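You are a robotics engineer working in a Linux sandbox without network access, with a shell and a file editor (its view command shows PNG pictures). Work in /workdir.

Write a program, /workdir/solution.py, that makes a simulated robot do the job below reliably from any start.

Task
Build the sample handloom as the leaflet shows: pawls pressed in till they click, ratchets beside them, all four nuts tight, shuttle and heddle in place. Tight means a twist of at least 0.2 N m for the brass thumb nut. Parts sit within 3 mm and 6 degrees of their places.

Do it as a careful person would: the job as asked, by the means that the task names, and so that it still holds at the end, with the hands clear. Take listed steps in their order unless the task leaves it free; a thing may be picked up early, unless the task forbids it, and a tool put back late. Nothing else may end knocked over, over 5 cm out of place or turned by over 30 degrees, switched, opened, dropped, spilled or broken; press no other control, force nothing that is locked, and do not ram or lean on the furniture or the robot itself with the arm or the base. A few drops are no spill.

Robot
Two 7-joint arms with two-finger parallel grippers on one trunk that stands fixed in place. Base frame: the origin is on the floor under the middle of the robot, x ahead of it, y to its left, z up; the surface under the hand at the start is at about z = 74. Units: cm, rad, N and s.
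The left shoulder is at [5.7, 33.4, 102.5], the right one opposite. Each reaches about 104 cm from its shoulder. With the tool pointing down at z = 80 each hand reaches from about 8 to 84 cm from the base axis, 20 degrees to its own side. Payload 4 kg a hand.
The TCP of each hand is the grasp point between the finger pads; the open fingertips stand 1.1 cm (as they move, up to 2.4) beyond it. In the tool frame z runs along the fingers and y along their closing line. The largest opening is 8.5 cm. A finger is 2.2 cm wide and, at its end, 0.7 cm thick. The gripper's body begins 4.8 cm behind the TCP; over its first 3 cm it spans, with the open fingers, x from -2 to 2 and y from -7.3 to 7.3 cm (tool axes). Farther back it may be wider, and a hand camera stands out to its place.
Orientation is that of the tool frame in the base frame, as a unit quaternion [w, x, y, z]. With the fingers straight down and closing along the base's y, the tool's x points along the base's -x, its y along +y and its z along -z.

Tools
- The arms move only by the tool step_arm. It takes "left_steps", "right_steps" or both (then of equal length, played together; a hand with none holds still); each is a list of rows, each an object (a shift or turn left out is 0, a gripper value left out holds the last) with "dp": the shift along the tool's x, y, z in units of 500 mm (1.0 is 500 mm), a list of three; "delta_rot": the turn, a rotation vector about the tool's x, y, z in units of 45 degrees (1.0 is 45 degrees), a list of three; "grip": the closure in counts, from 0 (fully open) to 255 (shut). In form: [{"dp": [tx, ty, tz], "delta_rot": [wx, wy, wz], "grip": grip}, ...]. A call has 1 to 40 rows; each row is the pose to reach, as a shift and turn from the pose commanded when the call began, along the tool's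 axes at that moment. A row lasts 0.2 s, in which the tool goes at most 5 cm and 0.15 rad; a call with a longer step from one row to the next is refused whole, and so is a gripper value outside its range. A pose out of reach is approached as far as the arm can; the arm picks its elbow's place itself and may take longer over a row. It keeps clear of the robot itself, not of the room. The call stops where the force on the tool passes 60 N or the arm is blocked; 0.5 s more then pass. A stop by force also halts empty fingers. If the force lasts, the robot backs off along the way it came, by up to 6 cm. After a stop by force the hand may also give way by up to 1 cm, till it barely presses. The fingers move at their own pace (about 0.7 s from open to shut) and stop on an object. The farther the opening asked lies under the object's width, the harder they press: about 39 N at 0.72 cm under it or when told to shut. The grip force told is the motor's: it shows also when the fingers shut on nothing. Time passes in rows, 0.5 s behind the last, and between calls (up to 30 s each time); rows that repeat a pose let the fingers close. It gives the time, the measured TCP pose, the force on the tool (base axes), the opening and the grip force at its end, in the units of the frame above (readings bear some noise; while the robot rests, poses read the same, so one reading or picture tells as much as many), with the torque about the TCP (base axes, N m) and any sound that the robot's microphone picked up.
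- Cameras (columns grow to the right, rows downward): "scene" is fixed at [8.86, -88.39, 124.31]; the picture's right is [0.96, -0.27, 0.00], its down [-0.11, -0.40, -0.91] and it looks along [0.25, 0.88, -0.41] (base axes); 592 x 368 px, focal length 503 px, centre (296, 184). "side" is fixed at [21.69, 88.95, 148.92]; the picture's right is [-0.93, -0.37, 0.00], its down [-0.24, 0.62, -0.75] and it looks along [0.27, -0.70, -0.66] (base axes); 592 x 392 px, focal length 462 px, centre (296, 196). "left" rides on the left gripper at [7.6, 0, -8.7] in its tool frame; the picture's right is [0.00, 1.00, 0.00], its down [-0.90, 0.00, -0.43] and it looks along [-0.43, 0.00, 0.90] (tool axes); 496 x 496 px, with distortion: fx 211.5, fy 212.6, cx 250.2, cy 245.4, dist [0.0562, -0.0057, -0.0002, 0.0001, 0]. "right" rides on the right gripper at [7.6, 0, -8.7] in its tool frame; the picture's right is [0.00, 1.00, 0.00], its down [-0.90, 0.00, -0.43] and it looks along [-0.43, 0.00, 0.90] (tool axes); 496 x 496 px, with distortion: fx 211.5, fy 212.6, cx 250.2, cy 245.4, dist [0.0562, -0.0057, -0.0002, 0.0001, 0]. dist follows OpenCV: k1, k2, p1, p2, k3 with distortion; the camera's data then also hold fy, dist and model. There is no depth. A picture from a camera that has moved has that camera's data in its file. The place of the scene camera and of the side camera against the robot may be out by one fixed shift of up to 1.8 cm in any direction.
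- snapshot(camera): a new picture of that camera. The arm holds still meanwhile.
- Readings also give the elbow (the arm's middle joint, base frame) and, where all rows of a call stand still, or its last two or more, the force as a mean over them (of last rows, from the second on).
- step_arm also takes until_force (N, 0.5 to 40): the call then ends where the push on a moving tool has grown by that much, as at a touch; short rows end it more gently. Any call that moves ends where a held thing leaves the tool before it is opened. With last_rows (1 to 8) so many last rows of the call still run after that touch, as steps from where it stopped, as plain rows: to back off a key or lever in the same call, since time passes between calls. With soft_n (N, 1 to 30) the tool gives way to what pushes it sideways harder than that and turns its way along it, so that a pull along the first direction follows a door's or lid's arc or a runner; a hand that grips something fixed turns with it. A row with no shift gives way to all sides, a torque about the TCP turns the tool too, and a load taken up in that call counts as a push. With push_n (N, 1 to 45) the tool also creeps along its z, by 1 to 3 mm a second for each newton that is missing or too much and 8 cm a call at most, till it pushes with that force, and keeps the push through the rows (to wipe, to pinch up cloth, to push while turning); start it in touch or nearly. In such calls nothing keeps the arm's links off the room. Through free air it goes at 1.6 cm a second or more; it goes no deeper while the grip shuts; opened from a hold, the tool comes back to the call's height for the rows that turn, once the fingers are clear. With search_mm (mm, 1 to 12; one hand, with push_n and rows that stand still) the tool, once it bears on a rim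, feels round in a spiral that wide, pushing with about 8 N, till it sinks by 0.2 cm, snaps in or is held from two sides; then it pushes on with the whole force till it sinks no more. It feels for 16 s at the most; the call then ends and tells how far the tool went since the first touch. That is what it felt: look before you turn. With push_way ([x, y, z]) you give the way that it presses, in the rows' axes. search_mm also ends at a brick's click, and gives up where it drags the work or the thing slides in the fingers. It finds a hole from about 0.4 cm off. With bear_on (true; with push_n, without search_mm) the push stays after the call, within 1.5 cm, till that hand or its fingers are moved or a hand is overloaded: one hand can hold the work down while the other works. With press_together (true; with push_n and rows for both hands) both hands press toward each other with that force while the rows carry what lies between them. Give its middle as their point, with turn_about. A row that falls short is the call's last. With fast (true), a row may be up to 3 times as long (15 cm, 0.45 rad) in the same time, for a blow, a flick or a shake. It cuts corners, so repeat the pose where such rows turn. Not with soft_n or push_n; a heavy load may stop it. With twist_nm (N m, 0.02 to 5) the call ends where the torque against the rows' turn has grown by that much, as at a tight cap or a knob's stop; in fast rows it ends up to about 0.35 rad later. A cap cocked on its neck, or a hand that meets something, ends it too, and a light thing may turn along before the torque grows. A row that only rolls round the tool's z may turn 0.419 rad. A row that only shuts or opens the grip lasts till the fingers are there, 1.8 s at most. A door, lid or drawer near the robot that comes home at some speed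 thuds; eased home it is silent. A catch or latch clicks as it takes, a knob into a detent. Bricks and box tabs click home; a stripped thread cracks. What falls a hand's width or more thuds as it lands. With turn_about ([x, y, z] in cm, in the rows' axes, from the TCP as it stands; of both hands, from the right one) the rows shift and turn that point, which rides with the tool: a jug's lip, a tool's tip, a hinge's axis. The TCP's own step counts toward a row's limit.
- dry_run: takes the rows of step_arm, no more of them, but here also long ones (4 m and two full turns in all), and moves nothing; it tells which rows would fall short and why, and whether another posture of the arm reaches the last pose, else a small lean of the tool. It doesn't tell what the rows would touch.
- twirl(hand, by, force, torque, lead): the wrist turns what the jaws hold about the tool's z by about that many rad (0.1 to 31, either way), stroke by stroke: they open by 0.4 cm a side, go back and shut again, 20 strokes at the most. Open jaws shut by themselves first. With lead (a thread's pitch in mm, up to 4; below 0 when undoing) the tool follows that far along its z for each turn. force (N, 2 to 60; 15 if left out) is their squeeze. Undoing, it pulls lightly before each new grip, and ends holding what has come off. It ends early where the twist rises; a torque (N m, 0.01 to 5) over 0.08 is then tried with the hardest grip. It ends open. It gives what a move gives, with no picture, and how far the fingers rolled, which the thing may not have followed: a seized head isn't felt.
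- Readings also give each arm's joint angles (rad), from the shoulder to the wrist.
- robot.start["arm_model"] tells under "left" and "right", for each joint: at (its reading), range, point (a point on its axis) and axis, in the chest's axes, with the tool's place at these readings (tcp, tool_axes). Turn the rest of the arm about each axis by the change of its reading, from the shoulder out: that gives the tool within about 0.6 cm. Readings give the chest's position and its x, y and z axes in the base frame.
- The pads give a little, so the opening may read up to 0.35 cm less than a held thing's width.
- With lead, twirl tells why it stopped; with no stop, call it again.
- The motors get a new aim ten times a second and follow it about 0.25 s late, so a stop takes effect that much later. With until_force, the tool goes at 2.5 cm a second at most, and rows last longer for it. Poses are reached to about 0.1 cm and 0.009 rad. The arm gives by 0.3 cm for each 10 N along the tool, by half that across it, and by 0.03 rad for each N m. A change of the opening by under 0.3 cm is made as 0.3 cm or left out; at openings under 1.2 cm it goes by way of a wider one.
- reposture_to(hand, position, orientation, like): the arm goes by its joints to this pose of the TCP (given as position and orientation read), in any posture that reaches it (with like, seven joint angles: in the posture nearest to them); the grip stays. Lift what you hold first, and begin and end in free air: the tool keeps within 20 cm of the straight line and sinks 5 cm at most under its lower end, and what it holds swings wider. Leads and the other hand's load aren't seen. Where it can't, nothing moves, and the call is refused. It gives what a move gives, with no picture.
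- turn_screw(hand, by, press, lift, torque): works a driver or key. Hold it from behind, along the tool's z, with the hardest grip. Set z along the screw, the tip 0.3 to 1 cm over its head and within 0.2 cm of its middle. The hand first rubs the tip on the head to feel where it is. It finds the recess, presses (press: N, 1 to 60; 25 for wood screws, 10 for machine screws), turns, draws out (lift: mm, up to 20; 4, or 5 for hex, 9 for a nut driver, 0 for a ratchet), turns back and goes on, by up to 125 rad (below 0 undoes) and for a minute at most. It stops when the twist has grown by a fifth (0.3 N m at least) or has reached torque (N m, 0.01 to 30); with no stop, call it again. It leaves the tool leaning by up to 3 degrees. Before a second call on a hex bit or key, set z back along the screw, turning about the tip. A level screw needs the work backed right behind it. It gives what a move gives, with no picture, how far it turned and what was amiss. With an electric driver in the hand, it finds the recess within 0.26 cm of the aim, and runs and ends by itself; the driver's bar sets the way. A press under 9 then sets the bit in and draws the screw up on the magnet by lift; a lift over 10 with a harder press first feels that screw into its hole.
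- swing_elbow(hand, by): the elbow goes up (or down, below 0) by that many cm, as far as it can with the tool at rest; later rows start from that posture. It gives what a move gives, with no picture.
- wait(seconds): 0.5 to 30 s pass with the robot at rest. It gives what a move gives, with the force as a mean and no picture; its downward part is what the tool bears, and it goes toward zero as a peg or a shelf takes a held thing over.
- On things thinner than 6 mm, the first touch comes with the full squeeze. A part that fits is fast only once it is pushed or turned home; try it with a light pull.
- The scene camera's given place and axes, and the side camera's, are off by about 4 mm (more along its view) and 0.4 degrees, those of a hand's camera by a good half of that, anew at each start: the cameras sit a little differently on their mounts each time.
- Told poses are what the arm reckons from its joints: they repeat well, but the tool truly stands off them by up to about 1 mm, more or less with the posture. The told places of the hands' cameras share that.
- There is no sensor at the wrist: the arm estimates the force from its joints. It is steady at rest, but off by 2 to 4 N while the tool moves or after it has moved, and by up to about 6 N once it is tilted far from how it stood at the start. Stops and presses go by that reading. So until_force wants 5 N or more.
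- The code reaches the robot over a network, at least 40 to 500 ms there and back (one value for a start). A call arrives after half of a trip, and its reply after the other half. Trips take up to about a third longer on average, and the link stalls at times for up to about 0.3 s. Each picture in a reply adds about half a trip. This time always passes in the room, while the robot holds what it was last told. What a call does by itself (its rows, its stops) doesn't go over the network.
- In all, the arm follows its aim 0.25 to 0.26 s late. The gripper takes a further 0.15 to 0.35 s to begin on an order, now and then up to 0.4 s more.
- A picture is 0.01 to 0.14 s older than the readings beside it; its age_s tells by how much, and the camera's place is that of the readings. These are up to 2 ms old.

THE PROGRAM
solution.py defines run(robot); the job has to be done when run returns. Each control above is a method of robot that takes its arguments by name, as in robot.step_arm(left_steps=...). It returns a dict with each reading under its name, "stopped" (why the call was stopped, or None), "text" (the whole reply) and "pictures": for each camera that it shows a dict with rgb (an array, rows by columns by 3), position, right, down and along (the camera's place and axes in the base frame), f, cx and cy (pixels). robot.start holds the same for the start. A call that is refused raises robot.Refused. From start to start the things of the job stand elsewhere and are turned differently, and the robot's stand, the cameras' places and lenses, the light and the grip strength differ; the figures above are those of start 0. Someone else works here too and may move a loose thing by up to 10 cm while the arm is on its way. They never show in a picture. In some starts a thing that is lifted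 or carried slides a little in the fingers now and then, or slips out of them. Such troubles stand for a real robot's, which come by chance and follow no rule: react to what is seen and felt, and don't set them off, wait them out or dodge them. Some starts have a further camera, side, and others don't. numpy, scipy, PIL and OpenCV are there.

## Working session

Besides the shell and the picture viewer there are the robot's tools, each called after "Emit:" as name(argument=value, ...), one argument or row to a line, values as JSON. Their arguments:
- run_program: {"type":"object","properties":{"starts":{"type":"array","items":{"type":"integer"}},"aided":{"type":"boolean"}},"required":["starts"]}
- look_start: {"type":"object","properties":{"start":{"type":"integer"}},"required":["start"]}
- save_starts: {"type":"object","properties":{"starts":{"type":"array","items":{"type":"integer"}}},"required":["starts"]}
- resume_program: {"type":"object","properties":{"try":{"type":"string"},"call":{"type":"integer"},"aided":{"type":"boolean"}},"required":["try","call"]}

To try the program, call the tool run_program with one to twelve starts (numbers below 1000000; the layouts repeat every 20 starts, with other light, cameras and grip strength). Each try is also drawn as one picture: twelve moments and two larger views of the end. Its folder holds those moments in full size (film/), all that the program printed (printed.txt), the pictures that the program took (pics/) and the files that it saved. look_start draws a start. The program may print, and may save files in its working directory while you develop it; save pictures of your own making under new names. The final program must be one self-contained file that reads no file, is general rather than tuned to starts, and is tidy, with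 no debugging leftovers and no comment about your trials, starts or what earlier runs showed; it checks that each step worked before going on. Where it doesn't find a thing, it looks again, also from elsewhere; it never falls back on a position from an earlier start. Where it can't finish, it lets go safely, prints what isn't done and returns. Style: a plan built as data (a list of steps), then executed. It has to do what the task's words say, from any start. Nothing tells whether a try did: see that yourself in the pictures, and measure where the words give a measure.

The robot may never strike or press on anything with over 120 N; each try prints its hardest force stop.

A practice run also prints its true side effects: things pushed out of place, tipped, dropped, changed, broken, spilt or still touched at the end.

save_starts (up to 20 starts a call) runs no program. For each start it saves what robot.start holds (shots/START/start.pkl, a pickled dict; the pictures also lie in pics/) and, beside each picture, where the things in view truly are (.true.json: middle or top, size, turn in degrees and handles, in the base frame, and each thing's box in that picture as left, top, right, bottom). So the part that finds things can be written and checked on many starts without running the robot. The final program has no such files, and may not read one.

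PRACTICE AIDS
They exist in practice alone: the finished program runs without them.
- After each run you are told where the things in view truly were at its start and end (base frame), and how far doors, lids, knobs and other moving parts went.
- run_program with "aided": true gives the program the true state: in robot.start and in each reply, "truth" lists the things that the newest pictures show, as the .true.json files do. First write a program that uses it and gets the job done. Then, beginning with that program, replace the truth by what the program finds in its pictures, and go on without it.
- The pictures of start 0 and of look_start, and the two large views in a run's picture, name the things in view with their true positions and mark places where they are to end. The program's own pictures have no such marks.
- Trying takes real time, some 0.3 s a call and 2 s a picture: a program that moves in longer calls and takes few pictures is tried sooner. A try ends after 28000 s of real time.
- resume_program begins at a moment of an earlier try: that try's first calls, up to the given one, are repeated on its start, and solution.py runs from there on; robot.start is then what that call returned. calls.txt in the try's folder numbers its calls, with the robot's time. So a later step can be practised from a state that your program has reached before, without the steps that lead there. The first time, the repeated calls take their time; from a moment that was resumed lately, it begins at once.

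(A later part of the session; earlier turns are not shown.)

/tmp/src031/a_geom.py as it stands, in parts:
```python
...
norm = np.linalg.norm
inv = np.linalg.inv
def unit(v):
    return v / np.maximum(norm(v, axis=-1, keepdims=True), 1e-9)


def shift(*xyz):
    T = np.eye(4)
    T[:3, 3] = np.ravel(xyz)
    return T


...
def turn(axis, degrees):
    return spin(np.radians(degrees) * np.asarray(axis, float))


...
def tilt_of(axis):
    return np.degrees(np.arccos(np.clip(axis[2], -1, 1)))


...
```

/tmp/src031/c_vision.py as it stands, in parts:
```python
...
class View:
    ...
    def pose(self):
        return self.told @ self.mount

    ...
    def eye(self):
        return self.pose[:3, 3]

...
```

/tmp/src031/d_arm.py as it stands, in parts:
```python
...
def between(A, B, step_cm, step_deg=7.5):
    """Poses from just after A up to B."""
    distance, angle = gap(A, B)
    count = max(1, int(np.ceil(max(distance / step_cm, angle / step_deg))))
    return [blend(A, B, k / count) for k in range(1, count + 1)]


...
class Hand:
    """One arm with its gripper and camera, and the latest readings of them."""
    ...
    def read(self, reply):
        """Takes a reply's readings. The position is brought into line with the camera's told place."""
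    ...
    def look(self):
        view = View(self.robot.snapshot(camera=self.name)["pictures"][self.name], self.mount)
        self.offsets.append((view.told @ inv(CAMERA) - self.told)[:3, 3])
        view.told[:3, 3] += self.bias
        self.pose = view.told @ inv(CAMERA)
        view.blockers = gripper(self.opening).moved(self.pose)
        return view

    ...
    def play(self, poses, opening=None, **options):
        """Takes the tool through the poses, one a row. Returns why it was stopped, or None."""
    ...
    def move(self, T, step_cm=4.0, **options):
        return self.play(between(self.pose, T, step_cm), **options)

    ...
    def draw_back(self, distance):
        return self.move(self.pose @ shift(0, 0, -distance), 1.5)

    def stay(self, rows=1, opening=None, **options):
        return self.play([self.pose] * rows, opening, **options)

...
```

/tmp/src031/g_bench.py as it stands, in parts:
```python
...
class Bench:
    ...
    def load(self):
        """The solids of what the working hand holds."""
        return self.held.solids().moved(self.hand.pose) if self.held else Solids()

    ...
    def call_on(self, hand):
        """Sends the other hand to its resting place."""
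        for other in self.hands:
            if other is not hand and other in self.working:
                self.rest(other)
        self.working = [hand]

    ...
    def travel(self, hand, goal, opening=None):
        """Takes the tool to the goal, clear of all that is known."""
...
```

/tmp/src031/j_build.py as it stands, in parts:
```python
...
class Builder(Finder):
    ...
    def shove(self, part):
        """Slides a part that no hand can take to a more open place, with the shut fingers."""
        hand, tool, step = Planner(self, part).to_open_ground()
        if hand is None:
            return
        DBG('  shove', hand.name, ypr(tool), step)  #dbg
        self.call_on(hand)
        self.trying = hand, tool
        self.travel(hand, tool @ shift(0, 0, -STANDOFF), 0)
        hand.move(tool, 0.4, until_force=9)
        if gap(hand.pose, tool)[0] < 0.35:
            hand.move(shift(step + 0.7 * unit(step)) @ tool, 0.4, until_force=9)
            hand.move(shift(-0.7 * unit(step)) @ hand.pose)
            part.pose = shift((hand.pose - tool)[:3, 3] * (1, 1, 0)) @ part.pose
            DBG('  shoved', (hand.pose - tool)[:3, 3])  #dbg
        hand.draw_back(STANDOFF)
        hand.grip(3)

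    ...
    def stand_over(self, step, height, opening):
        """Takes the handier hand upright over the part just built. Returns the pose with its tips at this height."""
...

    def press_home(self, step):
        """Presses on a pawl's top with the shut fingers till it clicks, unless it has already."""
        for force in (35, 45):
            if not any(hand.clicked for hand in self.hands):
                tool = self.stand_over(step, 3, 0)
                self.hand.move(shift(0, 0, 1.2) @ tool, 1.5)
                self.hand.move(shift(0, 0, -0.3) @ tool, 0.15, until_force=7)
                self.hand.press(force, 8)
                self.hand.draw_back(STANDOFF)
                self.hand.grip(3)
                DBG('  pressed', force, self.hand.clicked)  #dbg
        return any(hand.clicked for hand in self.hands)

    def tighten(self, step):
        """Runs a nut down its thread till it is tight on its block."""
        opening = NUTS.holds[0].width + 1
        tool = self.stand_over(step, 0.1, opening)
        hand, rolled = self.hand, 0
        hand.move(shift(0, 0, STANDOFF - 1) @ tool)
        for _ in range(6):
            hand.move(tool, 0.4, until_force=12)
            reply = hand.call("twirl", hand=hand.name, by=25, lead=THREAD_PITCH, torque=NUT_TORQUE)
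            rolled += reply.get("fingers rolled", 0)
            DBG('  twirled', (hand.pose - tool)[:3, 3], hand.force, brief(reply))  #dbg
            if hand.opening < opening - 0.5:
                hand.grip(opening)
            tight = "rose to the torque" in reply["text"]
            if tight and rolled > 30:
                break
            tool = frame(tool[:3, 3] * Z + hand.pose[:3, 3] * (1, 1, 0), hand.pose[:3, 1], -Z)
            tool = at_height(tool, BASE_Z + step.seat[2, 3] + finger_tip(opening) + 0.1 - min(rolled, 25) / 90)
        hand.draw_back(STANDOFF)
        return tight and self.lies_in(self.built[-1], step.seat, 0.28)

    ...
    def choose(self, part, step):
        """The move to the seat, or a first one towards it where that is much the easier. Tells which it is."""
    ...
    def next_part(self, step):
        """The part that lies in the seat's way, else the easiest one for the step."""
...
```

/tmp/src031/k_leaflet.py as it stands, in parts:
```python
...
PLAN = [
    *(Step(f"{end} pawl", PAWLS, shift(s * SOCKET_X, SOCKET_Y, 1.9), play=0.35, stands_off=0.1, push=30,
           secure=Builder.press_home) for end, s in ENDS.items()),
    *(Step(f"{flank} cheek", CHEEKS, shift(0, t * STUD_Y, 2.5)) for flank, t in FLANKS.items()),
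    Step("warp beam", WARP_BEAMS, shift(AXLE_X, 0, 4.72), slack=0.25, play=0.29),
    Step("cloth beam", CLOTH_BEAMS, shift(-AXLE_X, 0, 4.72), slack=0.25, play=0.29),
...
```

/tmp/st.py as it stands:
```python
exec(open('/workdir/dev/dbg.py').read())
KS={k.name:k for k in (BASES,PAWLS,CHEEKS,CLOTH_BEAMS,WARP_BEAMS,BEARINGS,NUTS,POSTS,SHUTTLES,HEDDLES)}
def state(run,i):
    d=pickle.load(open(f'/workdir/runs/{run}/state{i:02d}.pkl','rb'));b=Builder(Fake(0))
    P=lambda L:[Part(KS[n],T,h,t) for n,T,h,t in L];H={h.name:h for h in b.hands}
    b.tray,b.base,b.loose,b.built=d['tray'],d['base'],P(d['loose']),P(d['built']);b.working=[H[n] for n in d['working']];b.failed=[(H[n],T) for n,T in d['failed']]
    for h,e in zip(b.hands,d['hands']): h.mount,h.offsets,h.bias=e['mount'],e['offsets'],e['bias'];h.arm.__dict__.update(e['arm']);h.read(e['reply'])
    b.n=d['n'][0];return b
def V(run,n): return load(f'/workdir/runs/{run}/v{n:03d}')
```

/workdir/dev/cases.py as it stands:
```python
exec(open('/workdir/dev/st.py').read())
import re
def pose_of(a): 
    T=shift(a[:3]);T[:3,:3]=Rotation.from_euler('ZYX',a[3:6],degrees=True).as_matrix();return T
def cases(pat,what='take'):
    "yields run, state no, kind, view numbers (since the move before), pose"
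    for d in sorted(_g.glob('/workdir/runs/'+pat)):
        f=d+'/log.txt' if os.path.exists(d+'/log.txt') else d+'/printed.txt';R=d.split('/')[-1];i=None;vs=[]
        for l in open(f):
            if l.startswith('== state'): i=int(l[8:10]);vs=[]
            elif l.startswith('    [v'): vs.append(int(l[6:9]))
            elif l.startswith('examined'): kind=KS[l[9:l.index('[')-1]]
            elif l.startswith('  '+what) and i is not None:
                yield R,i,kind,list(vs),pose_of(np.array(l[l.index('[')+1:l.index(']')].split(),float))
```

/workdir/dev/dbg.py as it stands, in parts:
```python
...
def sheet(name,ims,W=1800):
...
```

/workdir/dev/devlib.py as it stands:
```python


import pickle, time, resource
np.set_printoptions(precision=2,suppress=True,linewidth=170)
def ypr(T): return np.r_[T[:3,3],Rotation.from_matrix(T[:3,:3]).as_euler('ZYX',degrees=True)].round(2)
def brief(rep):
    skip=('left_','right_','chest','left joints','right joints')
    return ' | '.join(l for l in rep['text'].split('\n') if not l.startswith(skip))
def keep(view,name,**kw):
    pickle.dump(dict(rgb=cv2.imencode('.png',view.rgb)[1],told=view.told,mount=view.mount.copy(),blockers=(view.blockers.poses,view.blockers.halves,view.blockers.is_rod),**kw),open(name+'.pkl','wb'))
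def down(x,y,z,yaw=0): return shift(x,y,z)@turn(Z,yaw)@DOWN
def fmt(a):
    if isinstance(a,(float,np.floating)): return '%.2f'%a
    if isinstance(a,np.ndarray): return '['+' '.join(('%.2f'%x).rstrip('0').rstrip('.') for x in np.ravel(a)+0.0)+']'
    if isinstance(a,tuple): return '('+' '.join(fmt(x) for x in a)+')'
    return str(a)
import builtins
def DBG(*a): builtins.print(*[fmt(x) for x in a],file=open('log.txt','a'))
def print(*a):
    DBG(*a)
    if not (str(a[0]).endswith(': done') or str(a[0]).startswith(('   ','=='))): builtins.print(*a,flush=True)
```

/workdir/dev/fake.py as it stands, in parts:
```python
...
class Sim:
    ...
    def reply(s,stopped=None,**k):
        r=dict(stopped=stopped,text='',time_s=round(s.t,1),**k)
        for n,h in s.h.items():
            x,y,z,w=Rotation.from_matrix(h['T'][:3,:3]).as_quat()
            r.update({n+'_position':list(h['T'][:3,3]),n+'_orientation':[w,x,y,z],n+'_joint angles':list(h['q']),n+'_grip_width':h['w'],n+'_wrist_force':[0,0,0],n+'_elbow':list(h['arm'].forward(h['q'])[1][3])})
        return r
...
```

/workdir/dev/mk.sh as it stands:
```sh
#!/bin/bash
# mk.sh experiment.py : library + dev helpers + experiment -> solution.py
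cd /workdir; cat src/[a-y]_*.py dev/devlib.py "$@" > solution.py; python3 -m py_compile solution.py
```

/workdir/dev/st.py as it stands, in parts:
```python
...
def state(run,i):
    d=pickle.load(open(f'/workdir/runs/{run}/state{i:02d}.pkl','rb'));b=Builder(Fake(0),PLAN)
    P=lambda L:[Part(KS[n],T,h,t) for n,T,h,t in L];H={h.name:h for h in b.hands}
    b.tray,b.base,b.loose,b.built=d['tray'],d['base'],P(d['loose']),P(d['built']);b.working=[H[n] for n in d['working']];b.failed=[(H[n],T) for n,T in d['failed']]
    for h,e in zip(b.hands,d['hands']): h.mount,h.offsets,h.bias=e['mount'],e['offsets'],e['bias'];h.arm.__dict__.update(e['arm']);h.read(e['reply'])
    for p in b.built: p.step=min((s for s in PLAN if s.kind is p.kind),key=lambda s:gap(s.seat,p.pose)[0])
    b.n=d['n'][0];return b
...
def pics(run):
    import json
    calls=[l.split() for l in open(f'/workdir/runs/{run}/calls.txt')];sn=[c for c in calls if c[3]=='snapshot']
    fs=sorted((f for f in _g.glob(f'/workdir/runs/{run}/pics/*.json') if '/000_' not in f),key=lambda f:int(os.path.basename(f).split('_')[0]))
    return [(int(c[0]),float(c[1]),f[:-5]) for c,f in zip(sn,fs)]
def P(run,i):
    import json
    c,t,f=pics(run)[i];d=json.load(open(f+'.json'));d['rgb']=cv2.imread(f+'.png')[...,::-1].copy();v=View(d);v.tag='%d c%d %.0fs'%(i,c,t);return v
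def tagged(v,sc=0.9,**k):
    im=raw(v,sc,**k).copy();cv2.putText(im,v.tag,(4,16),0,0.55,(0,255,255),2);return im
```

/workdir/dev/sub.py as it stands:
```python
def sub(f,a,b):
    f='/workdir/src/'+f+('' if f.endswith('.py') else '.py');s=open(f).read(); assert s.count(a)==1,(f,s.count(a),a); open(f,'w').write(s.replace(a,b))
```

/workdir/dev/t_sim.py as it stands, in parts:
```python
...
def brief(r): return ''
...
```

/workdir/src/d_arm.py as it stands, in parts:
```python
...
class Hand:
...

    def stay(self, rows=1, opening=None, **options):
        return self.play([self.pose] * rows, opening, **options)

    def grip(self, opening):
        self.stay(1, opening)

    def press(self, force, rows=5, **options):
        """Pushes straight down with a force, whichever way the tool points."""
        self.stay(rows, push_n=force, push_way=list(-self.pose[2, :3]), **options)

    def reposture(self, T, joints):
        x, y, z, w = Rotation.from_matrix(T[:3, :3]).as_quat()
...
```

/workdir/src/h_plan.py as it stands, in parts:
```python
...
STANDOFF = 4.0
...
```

Emit:
resume_program(
  try="031_start227",
  call=96,
)

```text
start 227: the program ran to its end; ended at 174 s after 12 calls; force stops 0; side effects: heddle pawl is still touched; picture: runs/032_start227/film.png
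truly, at the start (base frame, cm): loom cheek middle [44.5, 20.0, 77.3], turned -90.0 degrees; heddle block middle [54.5, 36.0, 77.7], turned 90.0 degrees; loom cheek middle [44.5, 25.2, 77.3], turned -90.0 degrees; heddle block middle [63.1, 33.9, 76.7], turned 128.0 degrees; warp beam middle [41.2, -18.9, 77.2], turned -90.0 degrees; cloth beam middle [41.2, -26.6, 77.2], turned -90.0 degrees; bearing block middle [39.2, 36.2, 75.5], turned 1.0 degrees; bearing block middle [32.3, 44.0, 75.5], turned 38.0 degrees; bearing block middle [45.5, 36.0, 75.5], turned -90.0 degrees; bearing block middle [25.9, 41.7, 75.5], turned -28.0 degrees; rigid heddle middle [44.5, 30.5, 79.2], turned 0.0 degrees; orange stick shuttle middle [44.5, -33.5, 76.2], turned 0.0 degrees; ratchet pawl middle [27.5, -4.5, 78.0], turned -90.0 degrees; ratchet pawl middle [27.5, -10.5, 78.0], turned -90.0 degrees; brass thumb nut middle [33.4, -38.5, 75.6], turned -180.0 degrees; brass thumb nut middle [34.5, -44.5, 74.9], turned 76.0 degrees
truly, at the end (base frame, cm): loom cheek middle [44.5, 20.0, 77.3], turned -90.0 degrees; heddle block middle [54.5, 36.0, 77.7], turned 90.0 degrees; loom cheek middle [44.5, 25.2, 77.3], turned -90.0 degrees; heddle block middle [63.1, 33.9, 76.7], turned 128.0 degrees; warp beam middle [41.2, -18.9, 77.2], turned -90.0 degrees; cloth beam middle [41.2, -26.6, 77.2], turned -90.0 degrees; bearing block middle [39.2, 36.2, 75.5], turned 1.0 degrees; bearing block middle [32.3, 44.0, 75.5], turned 38.0 degrees; bearing block middle [45.5, 36.0, 75.5], turned -90.0 degrees; bearing block middle [25.9, 41.7, 75.5], turned -28.0 degrees; rigid heddle middle [44.5, 30.5, 79.2], turned 0.0 degrees; orange stick shuttle middle [44.5, -33.5, 76.2], turned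 0.0 degrees; ratchet pawl middle [27.5, -4.5, 78.0], turned -90.0 degrees; ratchet pawl middle [51.5, -11.8, 78.4], turned -180.0 degrees; brass thumb nut middle [33.4, -38.5, 75.6], turned -180.0 degrees; brass thumb nut middle [34.5, -44.5, 74.9], turned 76.0 degrees
start [  51.63  -11.8    83.81 -119.9    -0.16 -179.96] w 0.0 F [ 2.  -0.1  5.1] M [0.02, 0.41, -0.04] time_s: 157.7
35 [  51.95  -12.2    83.74 -120.26   -0.07 -178.72] w 0.0 F [-2.8  3.  35.4] M [0.19, 0.28, -0.15] time_s: 160.0
45 [  51.92  -12.26   83.75 -120.1    -0.03 -178.56] w 0.0 F [-5.8  5.9 45.2] M [0.3, 0.35, -0.07] time_s: 162.2
45 long [  51.95  -12.3    83.74 -120.1    -0.03 -178.56] w 0.0 F [-5.4  5.5 45. ] M [0.32, 0.34, -0.04] time_s: 167.8
wait [  51.95  -12.31   83.74 -120.1    -0.03 -178.56] w 0.0 F [-5.3  5.4 45. ] M [0.3, 0.36, -0.05] time_s: 169.4
down [  51.95  -12.31   83.75 -120.1     0.01 -178.41] w 0.0 F [-5.2  6.4 48.8] M [0.34, 0.33, -0.09] time_s: 170.7
down [  51.95  -12.32   83.75 -120.1     0.01 -178.41] w 0.0 F [-6.   7.4 51.5] M [0.36, 0.37, -0.08] time_s: 171.8
down [  51.96  -12.32   83.74 -120.1     0.01 -178.41] w 0.0 F [-7.3  8.8 55.7] M [0.4, 0.41, -0.09] time_s: 173.0
back [  51.49  -11.81   83.84 -120.      0.14 -179.79] w 0.0 F [ 1.5 -0.8  5.6] M [0.18, 0.22, 0.0] time_s: 174.2
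```

```bash
cd /workdir; cat > /tmp/x.py <<'E'
def run(robot):
    st=dict(pickle.load(open('/workdir/shots/7/start.pkl','rb')));st.update({k:v for k,v in robot.start.items() if k!='pictures'})
    class W:
        start=st;Refused=robot.Refused
        def __getattr__(s,k): return getattr(robot,k)
    h=Hand(W(),'left')
    def say(t): builtins.print(t,ypr(h.pose),'F',h.force,'M',h.reply['left_moment'],brief(h.reply)[:330],flush=True)
    say('start');T=h.pose.copy();F0=h.force.copy()
    for force in (15,25,35,35,35,35,45,45,45):
        if h.clicked: break
        step=(T-h.pose)[:3,3]*(1,1,0)
        h.play(between(h.pose,shift(step)@h.pose,0.1)+[shift(step)@h.pose]*5,push_n=force,push_way=list(-h.pose[2,:3]));say(str(force))
    h.draw_back(6);say('back');h.look()
E
dev/mk.sh /tmp/x.py; for f in $(grep -l "  pressed" runs/0[12]*/log.txt); do echo $f $(grep "^move.*pawl\|  pressed" $f | cut -c1-32 | sed 's/move //;s/True [0-9].*//' | tr '\n' ';'); done; grep -c "^move.*pawl left" runs/02[0-8]*/log.txt | awk -F: '{s+=$2} END{print "left",s}'; grep -c "^move.*pawl right" runs/02[0-8]*/log.txt | awk -F: '{s+=$2} END{print "right",s}'
```

```text
runs/020_start54/log.txt back pawl left ;front pawl left ; pressed 35 True;
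runs/021_start61/log.txt back pawl left ; pressed 35 False; pressed 45 False; pressed 35 True;front pawl right ;
runs/021_start69/log.txt back pawl left ; pressed 35 True;front pawl left ;
runs/025_start145/log.txt back pawl right ; pressed 35 False; pressed 45 True;front pawl right ;
runs/025_start159/log.txt back pawl left ; pressed 35 False; pressed 45 True;front pawl right ;
runs/028_start183/log.txt back pawl left ; pressed 35 True;front pawl right ;
runs/028_start184/log.txt back pawl right ;back pawl right ;front pawl right ;front pawl right ; pressed 35 True;
runs/028_start185/log.txt back pawl right ;back pawl right ;front pawl right ; pressed 35 True;
runs/028_start186/log.txt back pawl left ; pressed 35 True;front pawl left ;
runs/028_start187/log.txt back pawl left ;front pawl left ;front pawl left False 21.49;front pawl left ; pressed 35 True;
runs/028_start193/log.txt back pawl right ;back pawl left ;front pawl left False 25.18;front pawl right ; pressed 35 True;
left 43
right 62
```

Emit:
resume_program(
  try="031_start227",
  call=96,
)

```text
start 227: the program ran to its end; ended at 165 s after 5 calls; force stops 0; side effects: none; picture: runs/033_start227/film.png
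truly, at the start (base frame, cm): loom cheek middle [44.5, 20.0, 77.3], turned -90.0 degrees; heddle block middle [54.5, 36.0, 77.7], turned 90.0 degrees; loom cheek middle [44.5, 25.2, 77.3], turned -90.0 degrees; heddle block middle [63.1, 33.9, 76.7], turned 128.0 degrees; warp beam middle [41.2, -18.9, 77.2], turned -90.0 degrees; cloth beam middle [41.2, -26.6, 77.2], turned -90.0 degrees; bearing block middle [39.2, 36.2, 75.5], turned 1.0 degrees; bearing block middle [32.3, 44.0, 75.5], turned 38.0 degrees; bearing block middle [45.5, 36.0, 75.5], turned -90.0 degrees; bearing block middle [25.9, 41.7, 75.5], turned -28.0 degrees; rigid heddle middle [44.5, 30.5, 79.2], turned 0.0 degrees; orange stick shuttle middle [44.5, -33.5, 76.2], turned 0.0 degrees; ratchet pawl middle [27.5, -4.5, 78.0], turned -90.0 degrees; ratchet pawl middle [27.5, -10.5, 78.0], turned -90.0 degrees; brass thumb nut middle [33.4, -38.5, 75.6], turned -180.0 degrees; brass thumb nut middle [34.5, -44.5, 74.9], turned 76.0 degrees
truly, at the end (base frame, cm): loom cheek middle [44.5, 20.0, 77.3], turned -90.0 degrees; heddle block middle [54.5, 36.0, 77.7], turned 90.0 degrees; loom cheek middle [44.5, 25.2, 77.3], turned -90.0 degrees; heddle block middle [63.1, 33.9, 76.7], turned 128.0 degrees; warp beam middle [41.2, -18.9, 77.2], turned -90.0 degrees; cloth beam middle [41.2, -26.6, 77.2], turned -90.0 degrees; bearing block middle [39.2, 36.2, 75.5], turned 1.0 degrees; bearing block middle [32.3, 44.0, 75.5], turned 38.0 degrees; bearing block middle [45.5, 36.0, 75.5], turned -90.0 degrees; bearing block middle [25.9, 41.7, 75.5], turned -28.0 degrees; rigid heddle middle [44.5, 30.5, 79.2], turned 0.0 degrees; orange stick shuttle middle [44.5, -33.5, 76.2], turned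 0.0 degrees; ratchet pawl middle [27.5, -4.5, 78.0], turned -90.0 degrees; ratchet pawl middle [51.5, -11.8, 78.3], turned -179.0 degrees; brass thumb nut middle [33.4, -38.5, 75.6], turned -180.0 degrees; brass thumb nut middle [34.5, -44.5, 74.9], turned 76.0 degrees
start [  51.63  -11.8    83.81 -119.9    -0.16 -179.96] F [ 2.  -0.1  5.1] M [0.02, 0.41, -0.04] time_s: 157.7
15 [  51.75  -11.96   83.76 -119.9     0.13 -179.53] F [-0.1  0.2 15.7] M [0.2, 0.21, -0.05] time_s: 159.4
25 [  51.91  -12.     83.73 -119.9    -0.02 -178.82] F [ 1.4 -0.5 24.3] M [0.11, 0.29, -0.07] time_s: 161.4
35 [  51.73  -11.86   83.67 -119.84   -0.15 -178.37] F [ 1.3  1.1 33.9] M [0.18, 0.45, -0.05] time_s: 163.8 | heard: snap
back [  51.13  -11.34   86.95 -119.9     0.1  -179.94] F [ 1.9 -0.4 -0.4] M [0.06, 0.21, -0.09] time_s: 165.3
```

```bash
cd /workdir; cat > /tmp/e.py <<'E'
exec(open('/workdir/dev/sub.py').read())
s=open('/workdir/src/j_build.py').read()
a=s.index('    def press_home(self, step):');b=s.index('    def tighten(self, step):')
open('/workdir/src/j_build.py','w').write(s[:a]+'''    def press_home(self, step):
        """Presses on a pawl's top with the shut fingers till it clicks, unless it has already.

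        The arm gives sideways under the load, which would jam the pawl, so each push steers it back over the socket.
        """
        if any(hand.clicked for hand in self.hands):
            return True
        tool = self.stand_over(step, 3, 0)
        hand = self.hand
        hand.move(shift(0, 0, 1.2) @ tool, 1.5)
        hand.move(shift(0, 0, -0.3) @ tool, 0.15, until_force=7)
        for force in (15, 25, 35, 35, 40, 45, 45, 45):
            drift = (hand.pose - tool)[:3, 3] * (1, 1, 0)
            if hand.clicked or norm(drift) > 1:
                break
            hand.press(force, 7, aside=-drift)
            DBG('  pressed', force, drift, hand.force, hand.clicked)  #dbg
        hand.draw_back(2 * STANDOFF)
        hand.grip(3)
        return hand.clicked

'''+s[b:])
sub('j_build','''        self.call_on(hand)
        self.travel(hand, shift(0, 0, STANDOFF) @ tools[index], opening)
''','''        self.call_on(hand)
        self.trying = hand, tools[index]
        self.travel(hand, shift(0, 0, STANDOFF) @ tools[index], opening)
''')
sub('d_arm','''    def stay(self, rows=1, opening=None, **options):
        return self.play([self.pose] * rows, opening, **options)

    def grip(self, opening):
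        self.stay(1, opening)

    def press(self, force, rows=5, **options):
        """Pushes straight down with a force, whichever way the tool points."""
        self.stay(rows, push_n=force, push_way=list(-self.pose[2, :3]), **options)
''','''    def grip(self, opening):
        self.play([self.pose], opening)

    def press(self, force, rows=5, aside=np.zeros(3), **options):
        """Pushes straight down with a force, whichever way the tool points, and shifts it aside meanwhile."""
        poses = [shift(aside * min(row / 3, 1)) @ self.pose for row in range(1, rows + 1)]
        self.play(poses, push_n=force, push_way=list(-self.pose[2, :3]), **options)
''')
E
python3 /tmp/e.py; grep -n "\.stay(" src/* dev/log.py dev/fake.py; cat > /tmp/a.py <<'E'
exec(open('/workdir/dev/cases.py').read())
R='031_start238'
L=pics(R)
sel=[]
for i,(c,t,f) in enumerate(L):
    if t>1750:
        v=P(R,i)
        d=v.told[:3,:3]@unit(np.array([0,-0.12,1]));p=v.eye+d*(76-v.eye[2])/d[2]
        if p[1]>15: sel.append(i)
        print(i,c,int(t),os.path.basename(f)[-5:-3].strip('_'),p[:2].round(),end=' | ')
print(sel)
sheet('a',[tagged(P(R,i),0.6) for i in sel[:36]],1790)
E
OMP_NUM_THREADS=1 python3 -W ignore /tmp/a.py
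```

```text
152 560 1760 ri [ 52. -14.] | 153 562 1763 ri [49. -7.] | 154 566 1780 l [70. 32.] | 155 568 1783 l [70. 31.] | 156 570 1786 l [70. 30.] | 157 574 1792 l [70. 28.] | 158 578 1798 l [60. 10.] | 159 580 1799 l [60.  9.] | 160 586 1808 l [60.  9.] | 161 588 1812 l [66. 12.] | 162 591 1821 l [80. 36.] | 163 595 1826 l [80. 35.] | 164 597 1830 l [83. 33.] | 165 601 1836 l [84. 33.] | 166 606 1846 l [41. 13.] | 167 615 1864 l [41. 18.] | 168 619 1872 l [42. 18.] | 169 632 1912 ri [60. -3.] | 170 634 1914 ri [60. -2.] | 171 636 1917 ri [60. -3.] | 172 639 1921 ri [39. 13.] | 173 641 1925 ri [39. 13.] | 174 657 1971 ri [60. -3.] | 175 659 1974 ri [60. -2.] | 176 661 1977 ri [60. -3.] | 177 666 1993 l [44. 16.] | 178 668 1997 l [44. 16.] | 179 680 2032 ri [59. -3.] | 180 683 2037 ri [60. -3.] | 181 686 2041 ri [60. -3.] | 182 691 2056 l [44. 16.] | 183 693 2058 l [45. 33.] | 184 695 2061 l [58. 39.] | 185 697 2063 l [58. 17.] | 186 699 2066 l [73. 20.] | 187 701 2069 l [77. 38.] | 188 703 2071 l [65. 32.] | 189 708 2085 ri [ 47. -15.] | 190 710 2087 ri [ 52. -31.] | 191 713 2090 ri [ 50. -46.] | 192 715 2093 ri [ 64. -46.] | 193 718 2097 ri [ 75. -46.] | 194 720 2099 ri [ 70. -29.] | 195 723 2111 ri [42. 12.] | 196 725 2116 ri [42. 12.] | 197 729 2123 ri [40. 13.] | 198 733 2129 ri [39. 13.] | 199 736 2134 ri [42. 19.] | 200 745 2148 ri [41. 17.] | 201 749 2153 ri [42. 17.] | 202 759 2174 ri [60. -3.] | 203 761 2176 ri [60. -2.] | 204 763 2179 ri [60. -3.] | 205 768 2194 l [46. 18.] | 206 771 2198 l [46. 17.] | 207 785 2234 ri [60. -3.] | 208 787 2236 ri [60. -3.] | 209 789 2239 ri [60. -3.] | 210 794 2253 l [42. 15.] | 211 796 2257 l [42. 15.] | 212 811 2293 ri [60. -3.] | 213 814 2298 ri [60. -3.] | 214 817 2302 ri [60. -3.] | 215 822 2319 l [44. 16.] | 216 824 2321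 l [45. 33.] | 217 827 2324 l [57. 39.] | 218 829 2327 l [59. 17.] | 219 831 2330 l [73. 20.] | 220 833 2332 l [77. 38.] | 221 835 2335 l [65. 32.] | 222 838 2346 ri [ 46. -14.] | 223 840 2348 ri [ 52. -31.] | 224 843 2351 ri [ 50. -46.] | 225 845 2353 ri [ 64. -46.] | 226 847 2356 ri [ 76. -46.] | 227 850 2360 ri [ 70. -29.] | 228 853 2372 ri [40. 11.] | 229 855 2375 ri [40. 11.] | 230 857 2379 ri [39. 12.] | 231 861 2385 ri [38. 12.] | 232 864 2389 ri [42. 17.] | 233 873 2403 ri [41. 15.] | 234 875 2407 ri [42. 15.] | 235 877 2410 ri [42. 17.] | 236 881 2416 ri [42. 18.] | 237 886 2425 ri [ 60. -35.] | 238 888 2426 ri [ 60. -28.] | 239 896 2442 ri [ 60. -25.] | 240 898 2445 ri [ 62. -18.] | 241 900 2453 ri [ 59. -38.] | 242 902 2459 ri [ 60. -39.] | 243 904 2463 ri [ 62. -39.] | 244 908 2469 ri [ 63. -39.] | 245 913 2476 ri [56. -3.] | 246 917 2480 ri [56. -1.] | 247 923 2489 ri [56. -2.] | 248 925 2493 ri [60. -3.] | 249 930 2509 l [59. 24.] | 250 932 2515 l [60. 27.] | 251 934 2519 l [60. 26.] | 252 938 2524 l [61. 26.] | 253 943 2532 l [60.  0.] | 254 953 2560 l [60. -0.] | 255 956 2565 l [68. -2.] | 256 960 2581 ri [60. -3.] | 257 962 2585 ri [59. -3.] | 258 964 2589 ri [60. -3.] | [154, 155, 156, 157, 162, 163, 164, 165, 167, 168, 177, 178, 182, 183, 184, 185, 186, 187, 188, 199, 200, 201, 205, 206, 211, 215, 216, 217, 218, 219, 220, 221, 232, 233, 234, 235, 236, 249, 250, 251, 252]
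```

View /workdir/v/a.png

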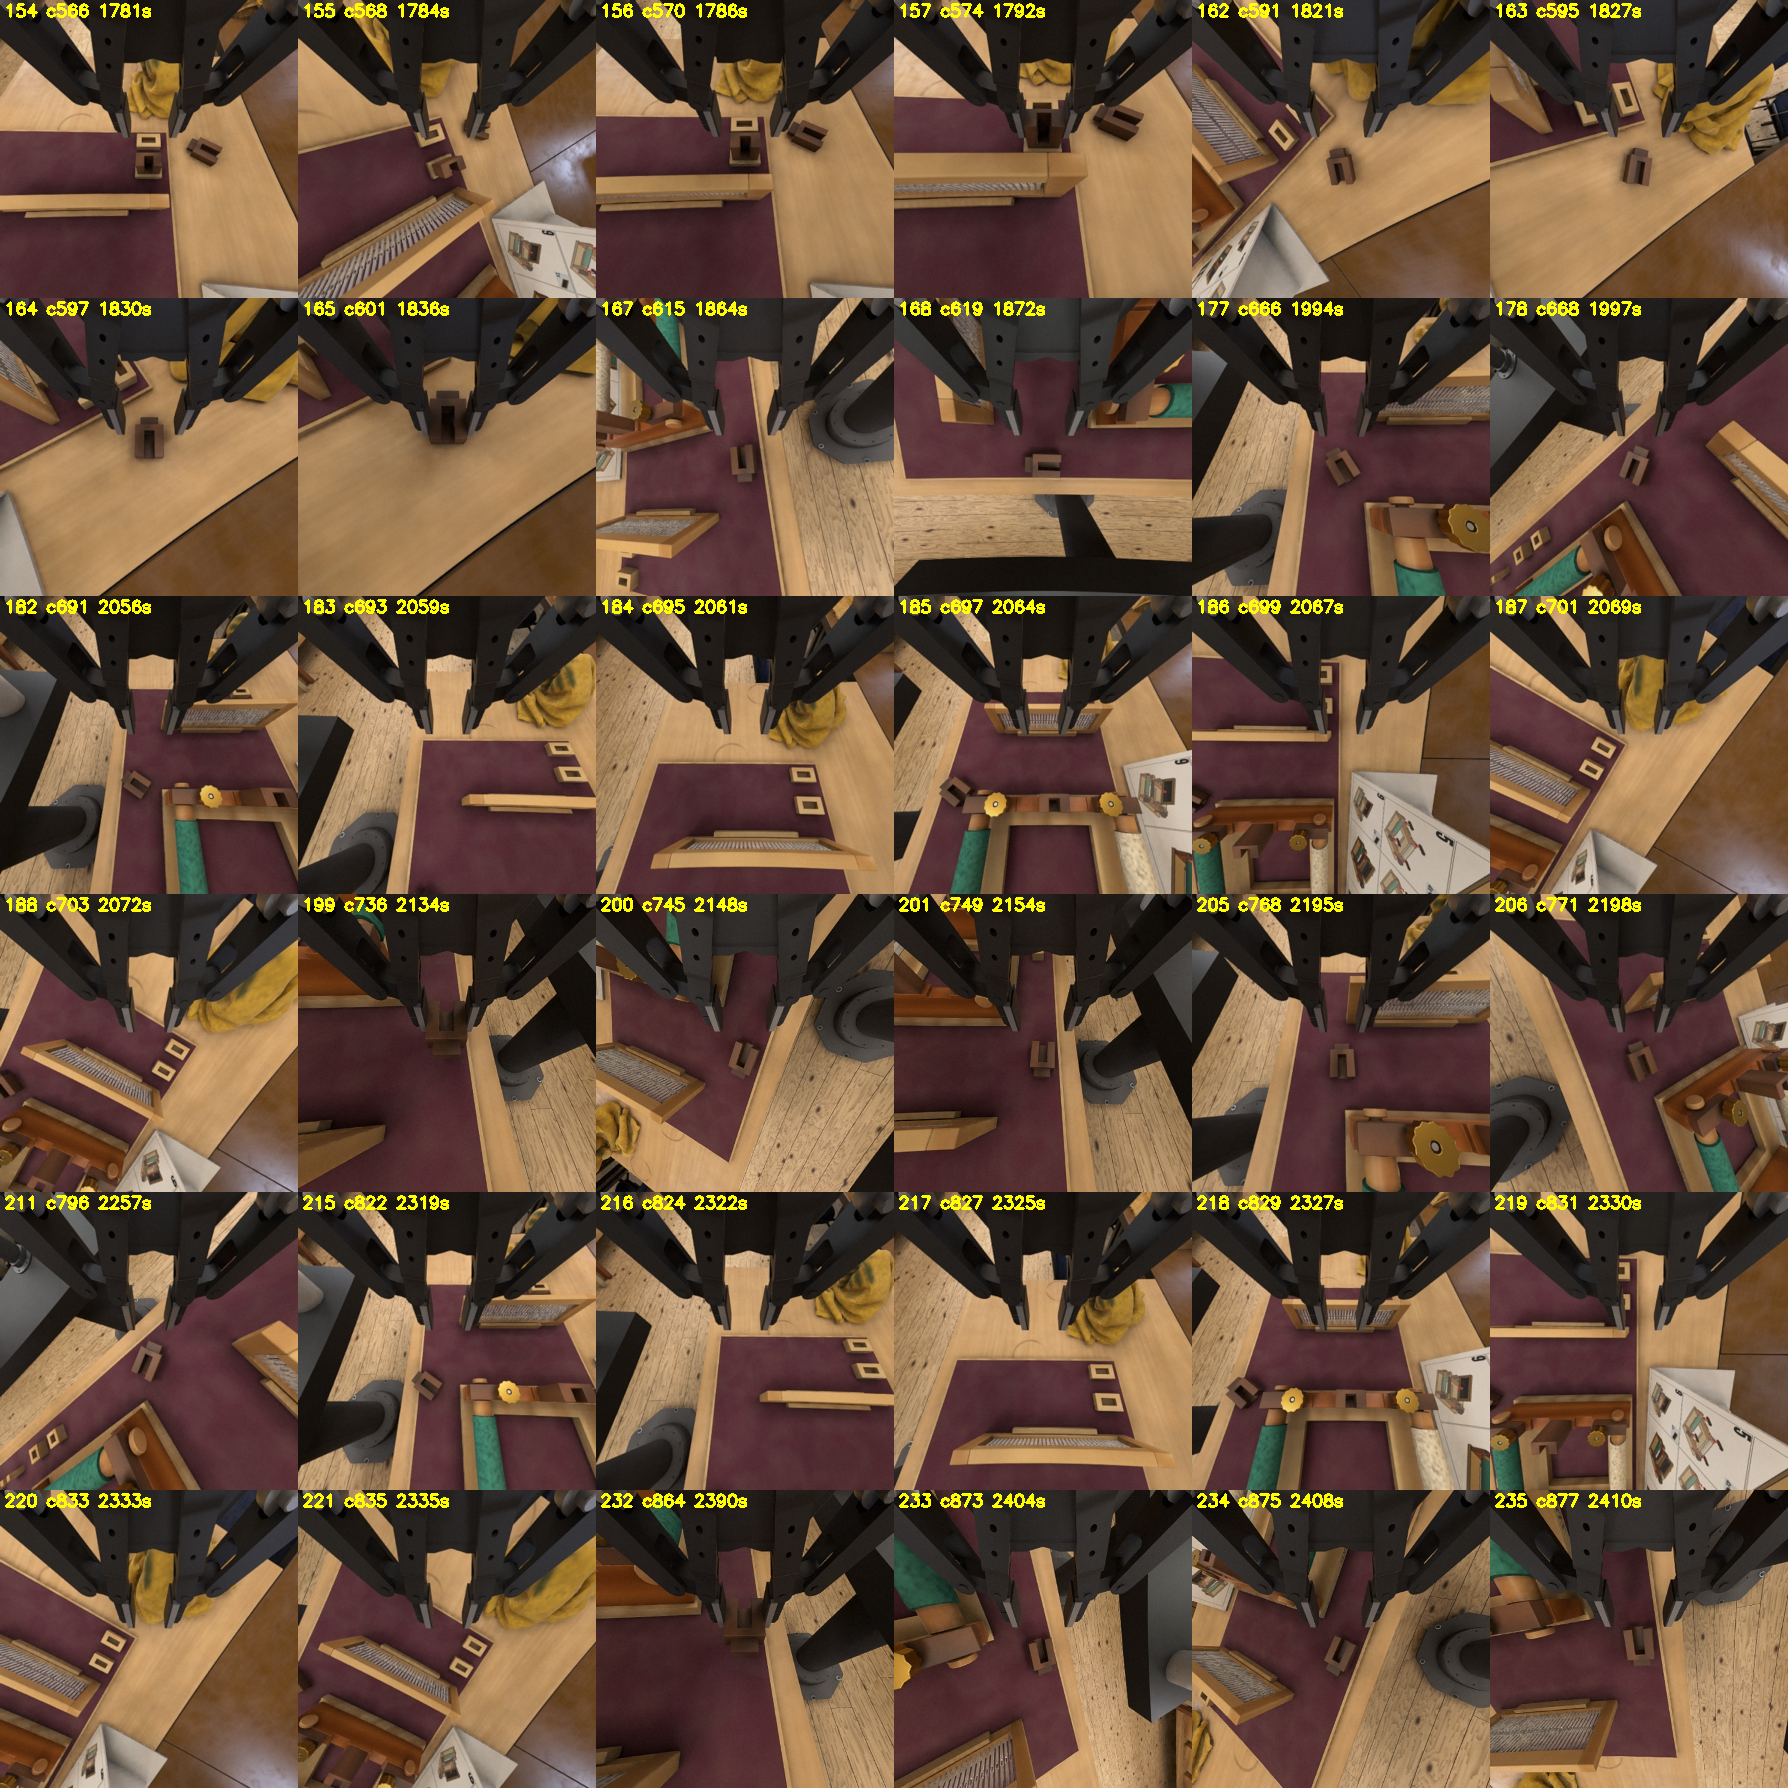

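```bash
cd /workdir; for f in runs/02[0-8]*/log.txt; do if grep -q "^move.*heddle block.*False" $f; then echo "== $f"; grep "^move.*heddle block\|heddle block: [^d]\|  shove " $f | grep -A5 False | cut -c1-175; fi; done | head -70
```

```text
== runs/020_start42/log.txt
move right heddle block left False 18.93 [74.32 45.25 77.32 -90.24 0.01 -180] [53.45 -17.34 77.52 149.88 0 -180] (0 0 1.10) 5.00
right heddle block: the heddle block is not squarely between the fingers
move right heddle block left False 20.30 [73.71 46.67 79.14 0.77 -1.38 -177.27] [51.55 -17.35 78.83 30.92 0 -180] (0 0 1.10) 3.40
right heddle block: the heddle block is no longer where it was
move right heddle block left False 20.47 [73.51 44.19 78.43 -0.69 -0.01 180] [52.5 -16.79 78.44 149.43 0 -180] (0 0 0) 6.80
right heddle block: the heddle block is no longer where it was
move right heddle block left False 6.00 [74.29 45.35 79.53 -91.11 -4.14 -178.51] [57.29 -18.78 79.81 -179.88 45 -180] (0 0 1.10) 5.00
move right heddle block right True 0.47 [58.75 -18.86 80.35 1.05 0 180] [61.45 -5.73 85.62 91.58 0 -180] (0 0 1.10) 5.00
== runs/020_start45/log.txt
move right heddle block left False 18.99 [84.96 40.47 77.05 -0.7 -15 180] [60.27 -22.26 77.84 -60.98 -15 180] (0 0 1.10) 5.00
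move right heddle block right False 17.72 [61.36 -24.36 77.52 118.41 -45 -180] [53.94 -24.86 80.38 149.72 45 180] (0 0 1.10) 5.00
move right heddle block right True 0.34 [55.49 -25.71 80.31 149.36 0.01 -180] [62.05 -9.01 85.62 88.21 0 180] (0 0 1.10) 5.00
== runs/020_start51/log.txt
move right heddle block left False 19.16 [43.55 12.42 78.4 90.07 26.55 179.88] [43.91 18.03 77.52 -149.82 0 180] (0 0 1.10) 5.00
right heddle block: something is in the way on the felt
move right heddle block right True 11.88 [39.42 16.86 78.29 46.45 26.81 -154.33] [44.33 -15.66 84.1 90.29 -45 -180] (0 0 -0.20) 4.40
right heddle block: the right hand cannot reach that far
move right heddle block right True 11.80 [39.39 16.99 78.17 -137.07 -28.18 158.43] [44.31 -15.69 84.1 -89.72 45 180] (0 0 -0.20) 5.00
right heddle block: the right hand cannot reach that far
move right heddle block left False 7.46 [40.51 17.52 78.65 -134.16 -27.62 155.11] [25.71 14.16 80.1 -119.93 45 180] (0 0 1.10) 5.00
move right heddle block left True 0.70 [26.41 15.42 80.2 -119.57 0 -180] [44.3 -14.15 85.62 -89.72 0 180] (0 0 1.10) 5.00
== runs/020_start59/log.txt
move right heddle block left False 17.67 [61.67 38.22 76.7 -143.45 -2.48 -179.93] [46.87 17.89 77.52 -143.71 0 -180] (0 0 1.10) 5.00
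right heddle block: something is in the way on the felt
right heddle block: the loom is not to be found
right heddle block: the loom is not to be found
right heddle block: the loom is not to be found
right heddle block: the loom is not to be found
== runs/021_start72/log.txt
move right heddle block left False 21.55 [79.32 44.06 77.06 -152.59 15 180] [41.75 8.71 77.84 -92.73 15 -180] (0 0 1.10) 5.00
move right heddle block left True 11.43 [41.5 11.45 77.11 -93.06 -60.01 -169.97] [59.7 -7.76 86.08 91.06 30 180] (0 0 1.10) 5.00
== runs/021_start78/log.txt
move right heddle block left False 20.76 [79.87 34.67 76.9 -31.96 -15 180] [41.17 16.56 77.84 -91.65 -15 180] (0 0 1.10) 5.00
right heddle block: a heddle block slipped out of the left hand
move right heddle block right False 16.77 [51.99 16.93 77.67 104.52 0 179.99] [40.9 16.05 77.92 74.82 0 -180] (0 0 1.10) 5.00
move right heddle block right True 8.64 [40.43 14.58 77.43 75.48 -45 180] [59.33 -15.97 85.68 -89.38 45 -180] (0 0 1.10) 5.00
== runs/024_start100/log.txt
move right heddle block left False 16.63 [65.75 48.56 76.73 25.03 -0.01 180] [42.56 -18.6 77.52 -5.05 0 -180] (0 0 1.10) 5.00
move right heddle block right True 8.48 [44.36 -18.85 77.48 174.55 -45 180] [44.46 -5.67 85.68 -89.8 45 -180] (0 0 1.10) 5.00
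== runs/024_start118/log.txt
move right heddle block left False 20.71 [80.03 34.93 77.04 -31.66 -15 -180] [41.4 10.82 77.84 -91.48 -15 -180] (0 0 1.10) 5.00
move right heddle block left True 12.06 [40.97 8.53 77.54 88.81 -45.01 169.98] [59.74 -12.16 85.68 90.72 45 180] (0 0 1.10) 5.00
== runs/024_start125/log.txt
move right heddle block left False 21.95 [84.87 40.55 77.03 -0.59 -15 179.98] [46.44 4.89 77.84 89.38 -15 -180] (0 0 1.10) 5.00
move right heddle block left True 12.25 [46.17 7.21 77.49 -91.09 -45 -169.97] [64.27 -7.32 85.68 90.34 45 -180] (0 0 1.10) 5.00
== runs/024_start132/log.txt
move right heddle block left False 19.11 [79.14 44.32 76.95 -152.29 15.01 179.99] [41.43 18.79 77.84 -92.01 15 180] (0 0 1.10) 5.00
move right heddle block left True 10.84 [41.41 19.61 77.21 -91.29 -45 179.99] [59.55 -7.61 84.1 90.05 45 -180] (0 0 -0.20) 5.00
== runs/025_start145/log.txt
move right heddle block left False 20.52 [85.02 40.56 77.01 -0.65 -15 179.99] [55.95 -24.17 77.84 -60.53 -15 180] (0 0 1.10) 5.00
move right heddle block right False 17.52 [57.08 -26.32 77.53 120.18 -45 180] [54.13 -22.81 80.38 150.12 45 -180] (0 0 1.10) 5.00
move right heddle block right True 0.33 [55.66 -23.74 80.21 150.85 0.02 180] [63.31 -8.76 85.62 91.33 0 -180] (0 0 1.10) 5.00
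== runs/025_start159/log.txt
move right heddle block left False 19.00 [61.82 38.36 76.73 -143.25 -2.7 176.13] [40.98 -27.9 77.52 -143.26 0 180] (0 0 1.10) 5.00
move right heddle block left True 11.17 [41.22 -27.88 77.25 -143.66 -45 -179.99] [44.97 -12.71 84.1 90.65 45 -180] (0 0 -0.20) 5.00
== runs/027_start164/log.txt
move right heddle block left False 25.90 [43.66 21.08 78.34 143.32 -38.07 179.29] [38.21 -29.01 77.84 -127.13 -15 -180] (0 0 1.10) 4.40
  shove left [36.54 -25.19 77.65 -150 0 -180] [2.5 -4.33 0]
right heddle block: no hand can take the heddle block as it lies
  shove right [37.06 -34.97 77.62 -60 0 180] [4.33 2.5 0]
right heddle block: no hand can take the heddle block as it lies
  shove right [42.97 -34.49 77.65 -30 0 180] [2.5 4.33 0]
--
move right heddle block right False 16.52 [46.97 -26.34 77.41 40.63 0 179.99] [41.74 -29.65 77.52 100.51 0 -180] (0 0 1.10) 5.00
move right heddle block right True 8.64 [42.05 -31.36 77.51 100.55 -45 180] [44.59 -15.71 85.72 -90.29 45 180] (0 0 1.10) 5.00
right heddle block: a heddle block slipped out of the right hand
move right heddle block right False 8.33 [39.28 -28.21 77.51 71.83 -45 179.99] [43.08 -29.47 80.38 -30.13 45 180] (0 0 1.10) 5.00
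move right heddle block right True 0.33 [41.55 -28.53 80.25 -30.14 -0.01 -179.99] [44.62 -13.98 85.66 -90.26 0 180] (0 0 1.10) 5.00
== runs/027_start172/log.txt
```

```bash
cd /workdir; cat > /tmp/a.py <<'E'
exec(open('/workdir/dev/cases.py').read())
rng=np.random.default_rng(0)
def chain(R,noise):
    b=state(R,15);step=PLAN[15];p=b.next_part(step);out=[]
    for it in range(5):
        t=time.process_time();m,d=b.choose(p,step)
        if m.hand is None: out.append('NONE');break
        out.append('%s%s%.1f l%d/%d (%.0fs)'%(m.hand.name[0],'' if d else '*',m.cost,tilt_of(-(m.start@m.approach)[:3,2]),tilt_of(-(m.end@m.grasp.tool)[:3,2]),time.process_time()-t)+('' if d else str(ypr(inv(b.tray)@m.end)[[0,1,3,5]].round())))
        if d: break
        b.working=[m.hand];p.handled=True
        p.pose=shift(*rng.normal(0,noise,2),0)@shift(m.end[:3,3])@turn(Z,rng.normal(0,5*noise))@shift(-m.end[:3,3])@m.end
    return out
for R in sys.argv[1:]:
    for k in range(3): print(R[-3:],chain(R,0.4),flush=True)
E
cp /tmp/a.py dev/t_post.py; (OMP_NUM_THREADS=1 python3 -W ignore dev/t_post.py 021_start78 021_start72 025_start145 > /tmp/s1.txt 2>&1 & OMP_NUM_THREADS=1 python3 -W ignore dev/t_post.py 024_start100 025_start159 024_start125 > /tmp/s2.txt 2>&1; wait); cat /tmp/s1.txt /tmp/s2.txt
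```

```text
t78 ['l*21.0 l15/15 (1s)[-18.  20. 178. -90.]', 'l11.9 l45/44 (0s)']
t78 ['l*21.0 l15/15 (1s)[-18.  20. 178. -90.]', 'l11.9 l45/44 (0s)']
t78 ['l*21.0 l15/15 (1s)[-18.  20. 178. -90.]', 'l12.3 l45/44 (0s)']
t72 ['l*22.6 l14/15 (2s)[-18.   6.  -3. -90.]', 'l11.7 l45/45 (0s)']
t72 ['l*22.6 l14/15 (2s)[-18.   6.  -3. -90.]', 'l10.4 l45/45 (0s)']
t72 ['l*22.6 l14/15 (2s)[-18.   6.  -3. -90.]', 'l11.8 l45/45 (0s)']
145 ['l*20.7 l15/15 (1s)[  -9.  -26. -150.  -90.]', 'r*18.4 l44/45 (0s)[  -9.  -26. -120.    0.]', 'r0.4 l0/0 (0s)']
145 ['l*20.7 l15/15 (1s)[  -9.  -26. -150.  -90.]', 'r*18.4 l44/45 (0s)[  -9.  -26. -120.    0.]', 'r0.4 l0/0 (0s)']
145 ['l*20.7 l15/15 (1s)[  -9.  -26. -150.  -90.]', 'r*18.4 l44/45 (0s)[  -9.  -26. -120.    0.]', 'r0.4 l0/0 (0s)']
Traceback (most recent call last):
  File "/workdir/dev/t_post.py", line 14, in <module>
    for k in range(3): print(R[-3:],chain(R,0.4),flush=True)
                                    ~~~~~^^^^^^^
  File "/workdir/dev/t_post.py", line 4, in chain
    b=state(R,15);step=PLAN[15];p=b.next_part(step);out=[]
  File "<string>", line 4, in state
FileNotFoundError: [Errno 2] No such file or directory: '/workdir/runs/024_start100/state15.pkl'
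```

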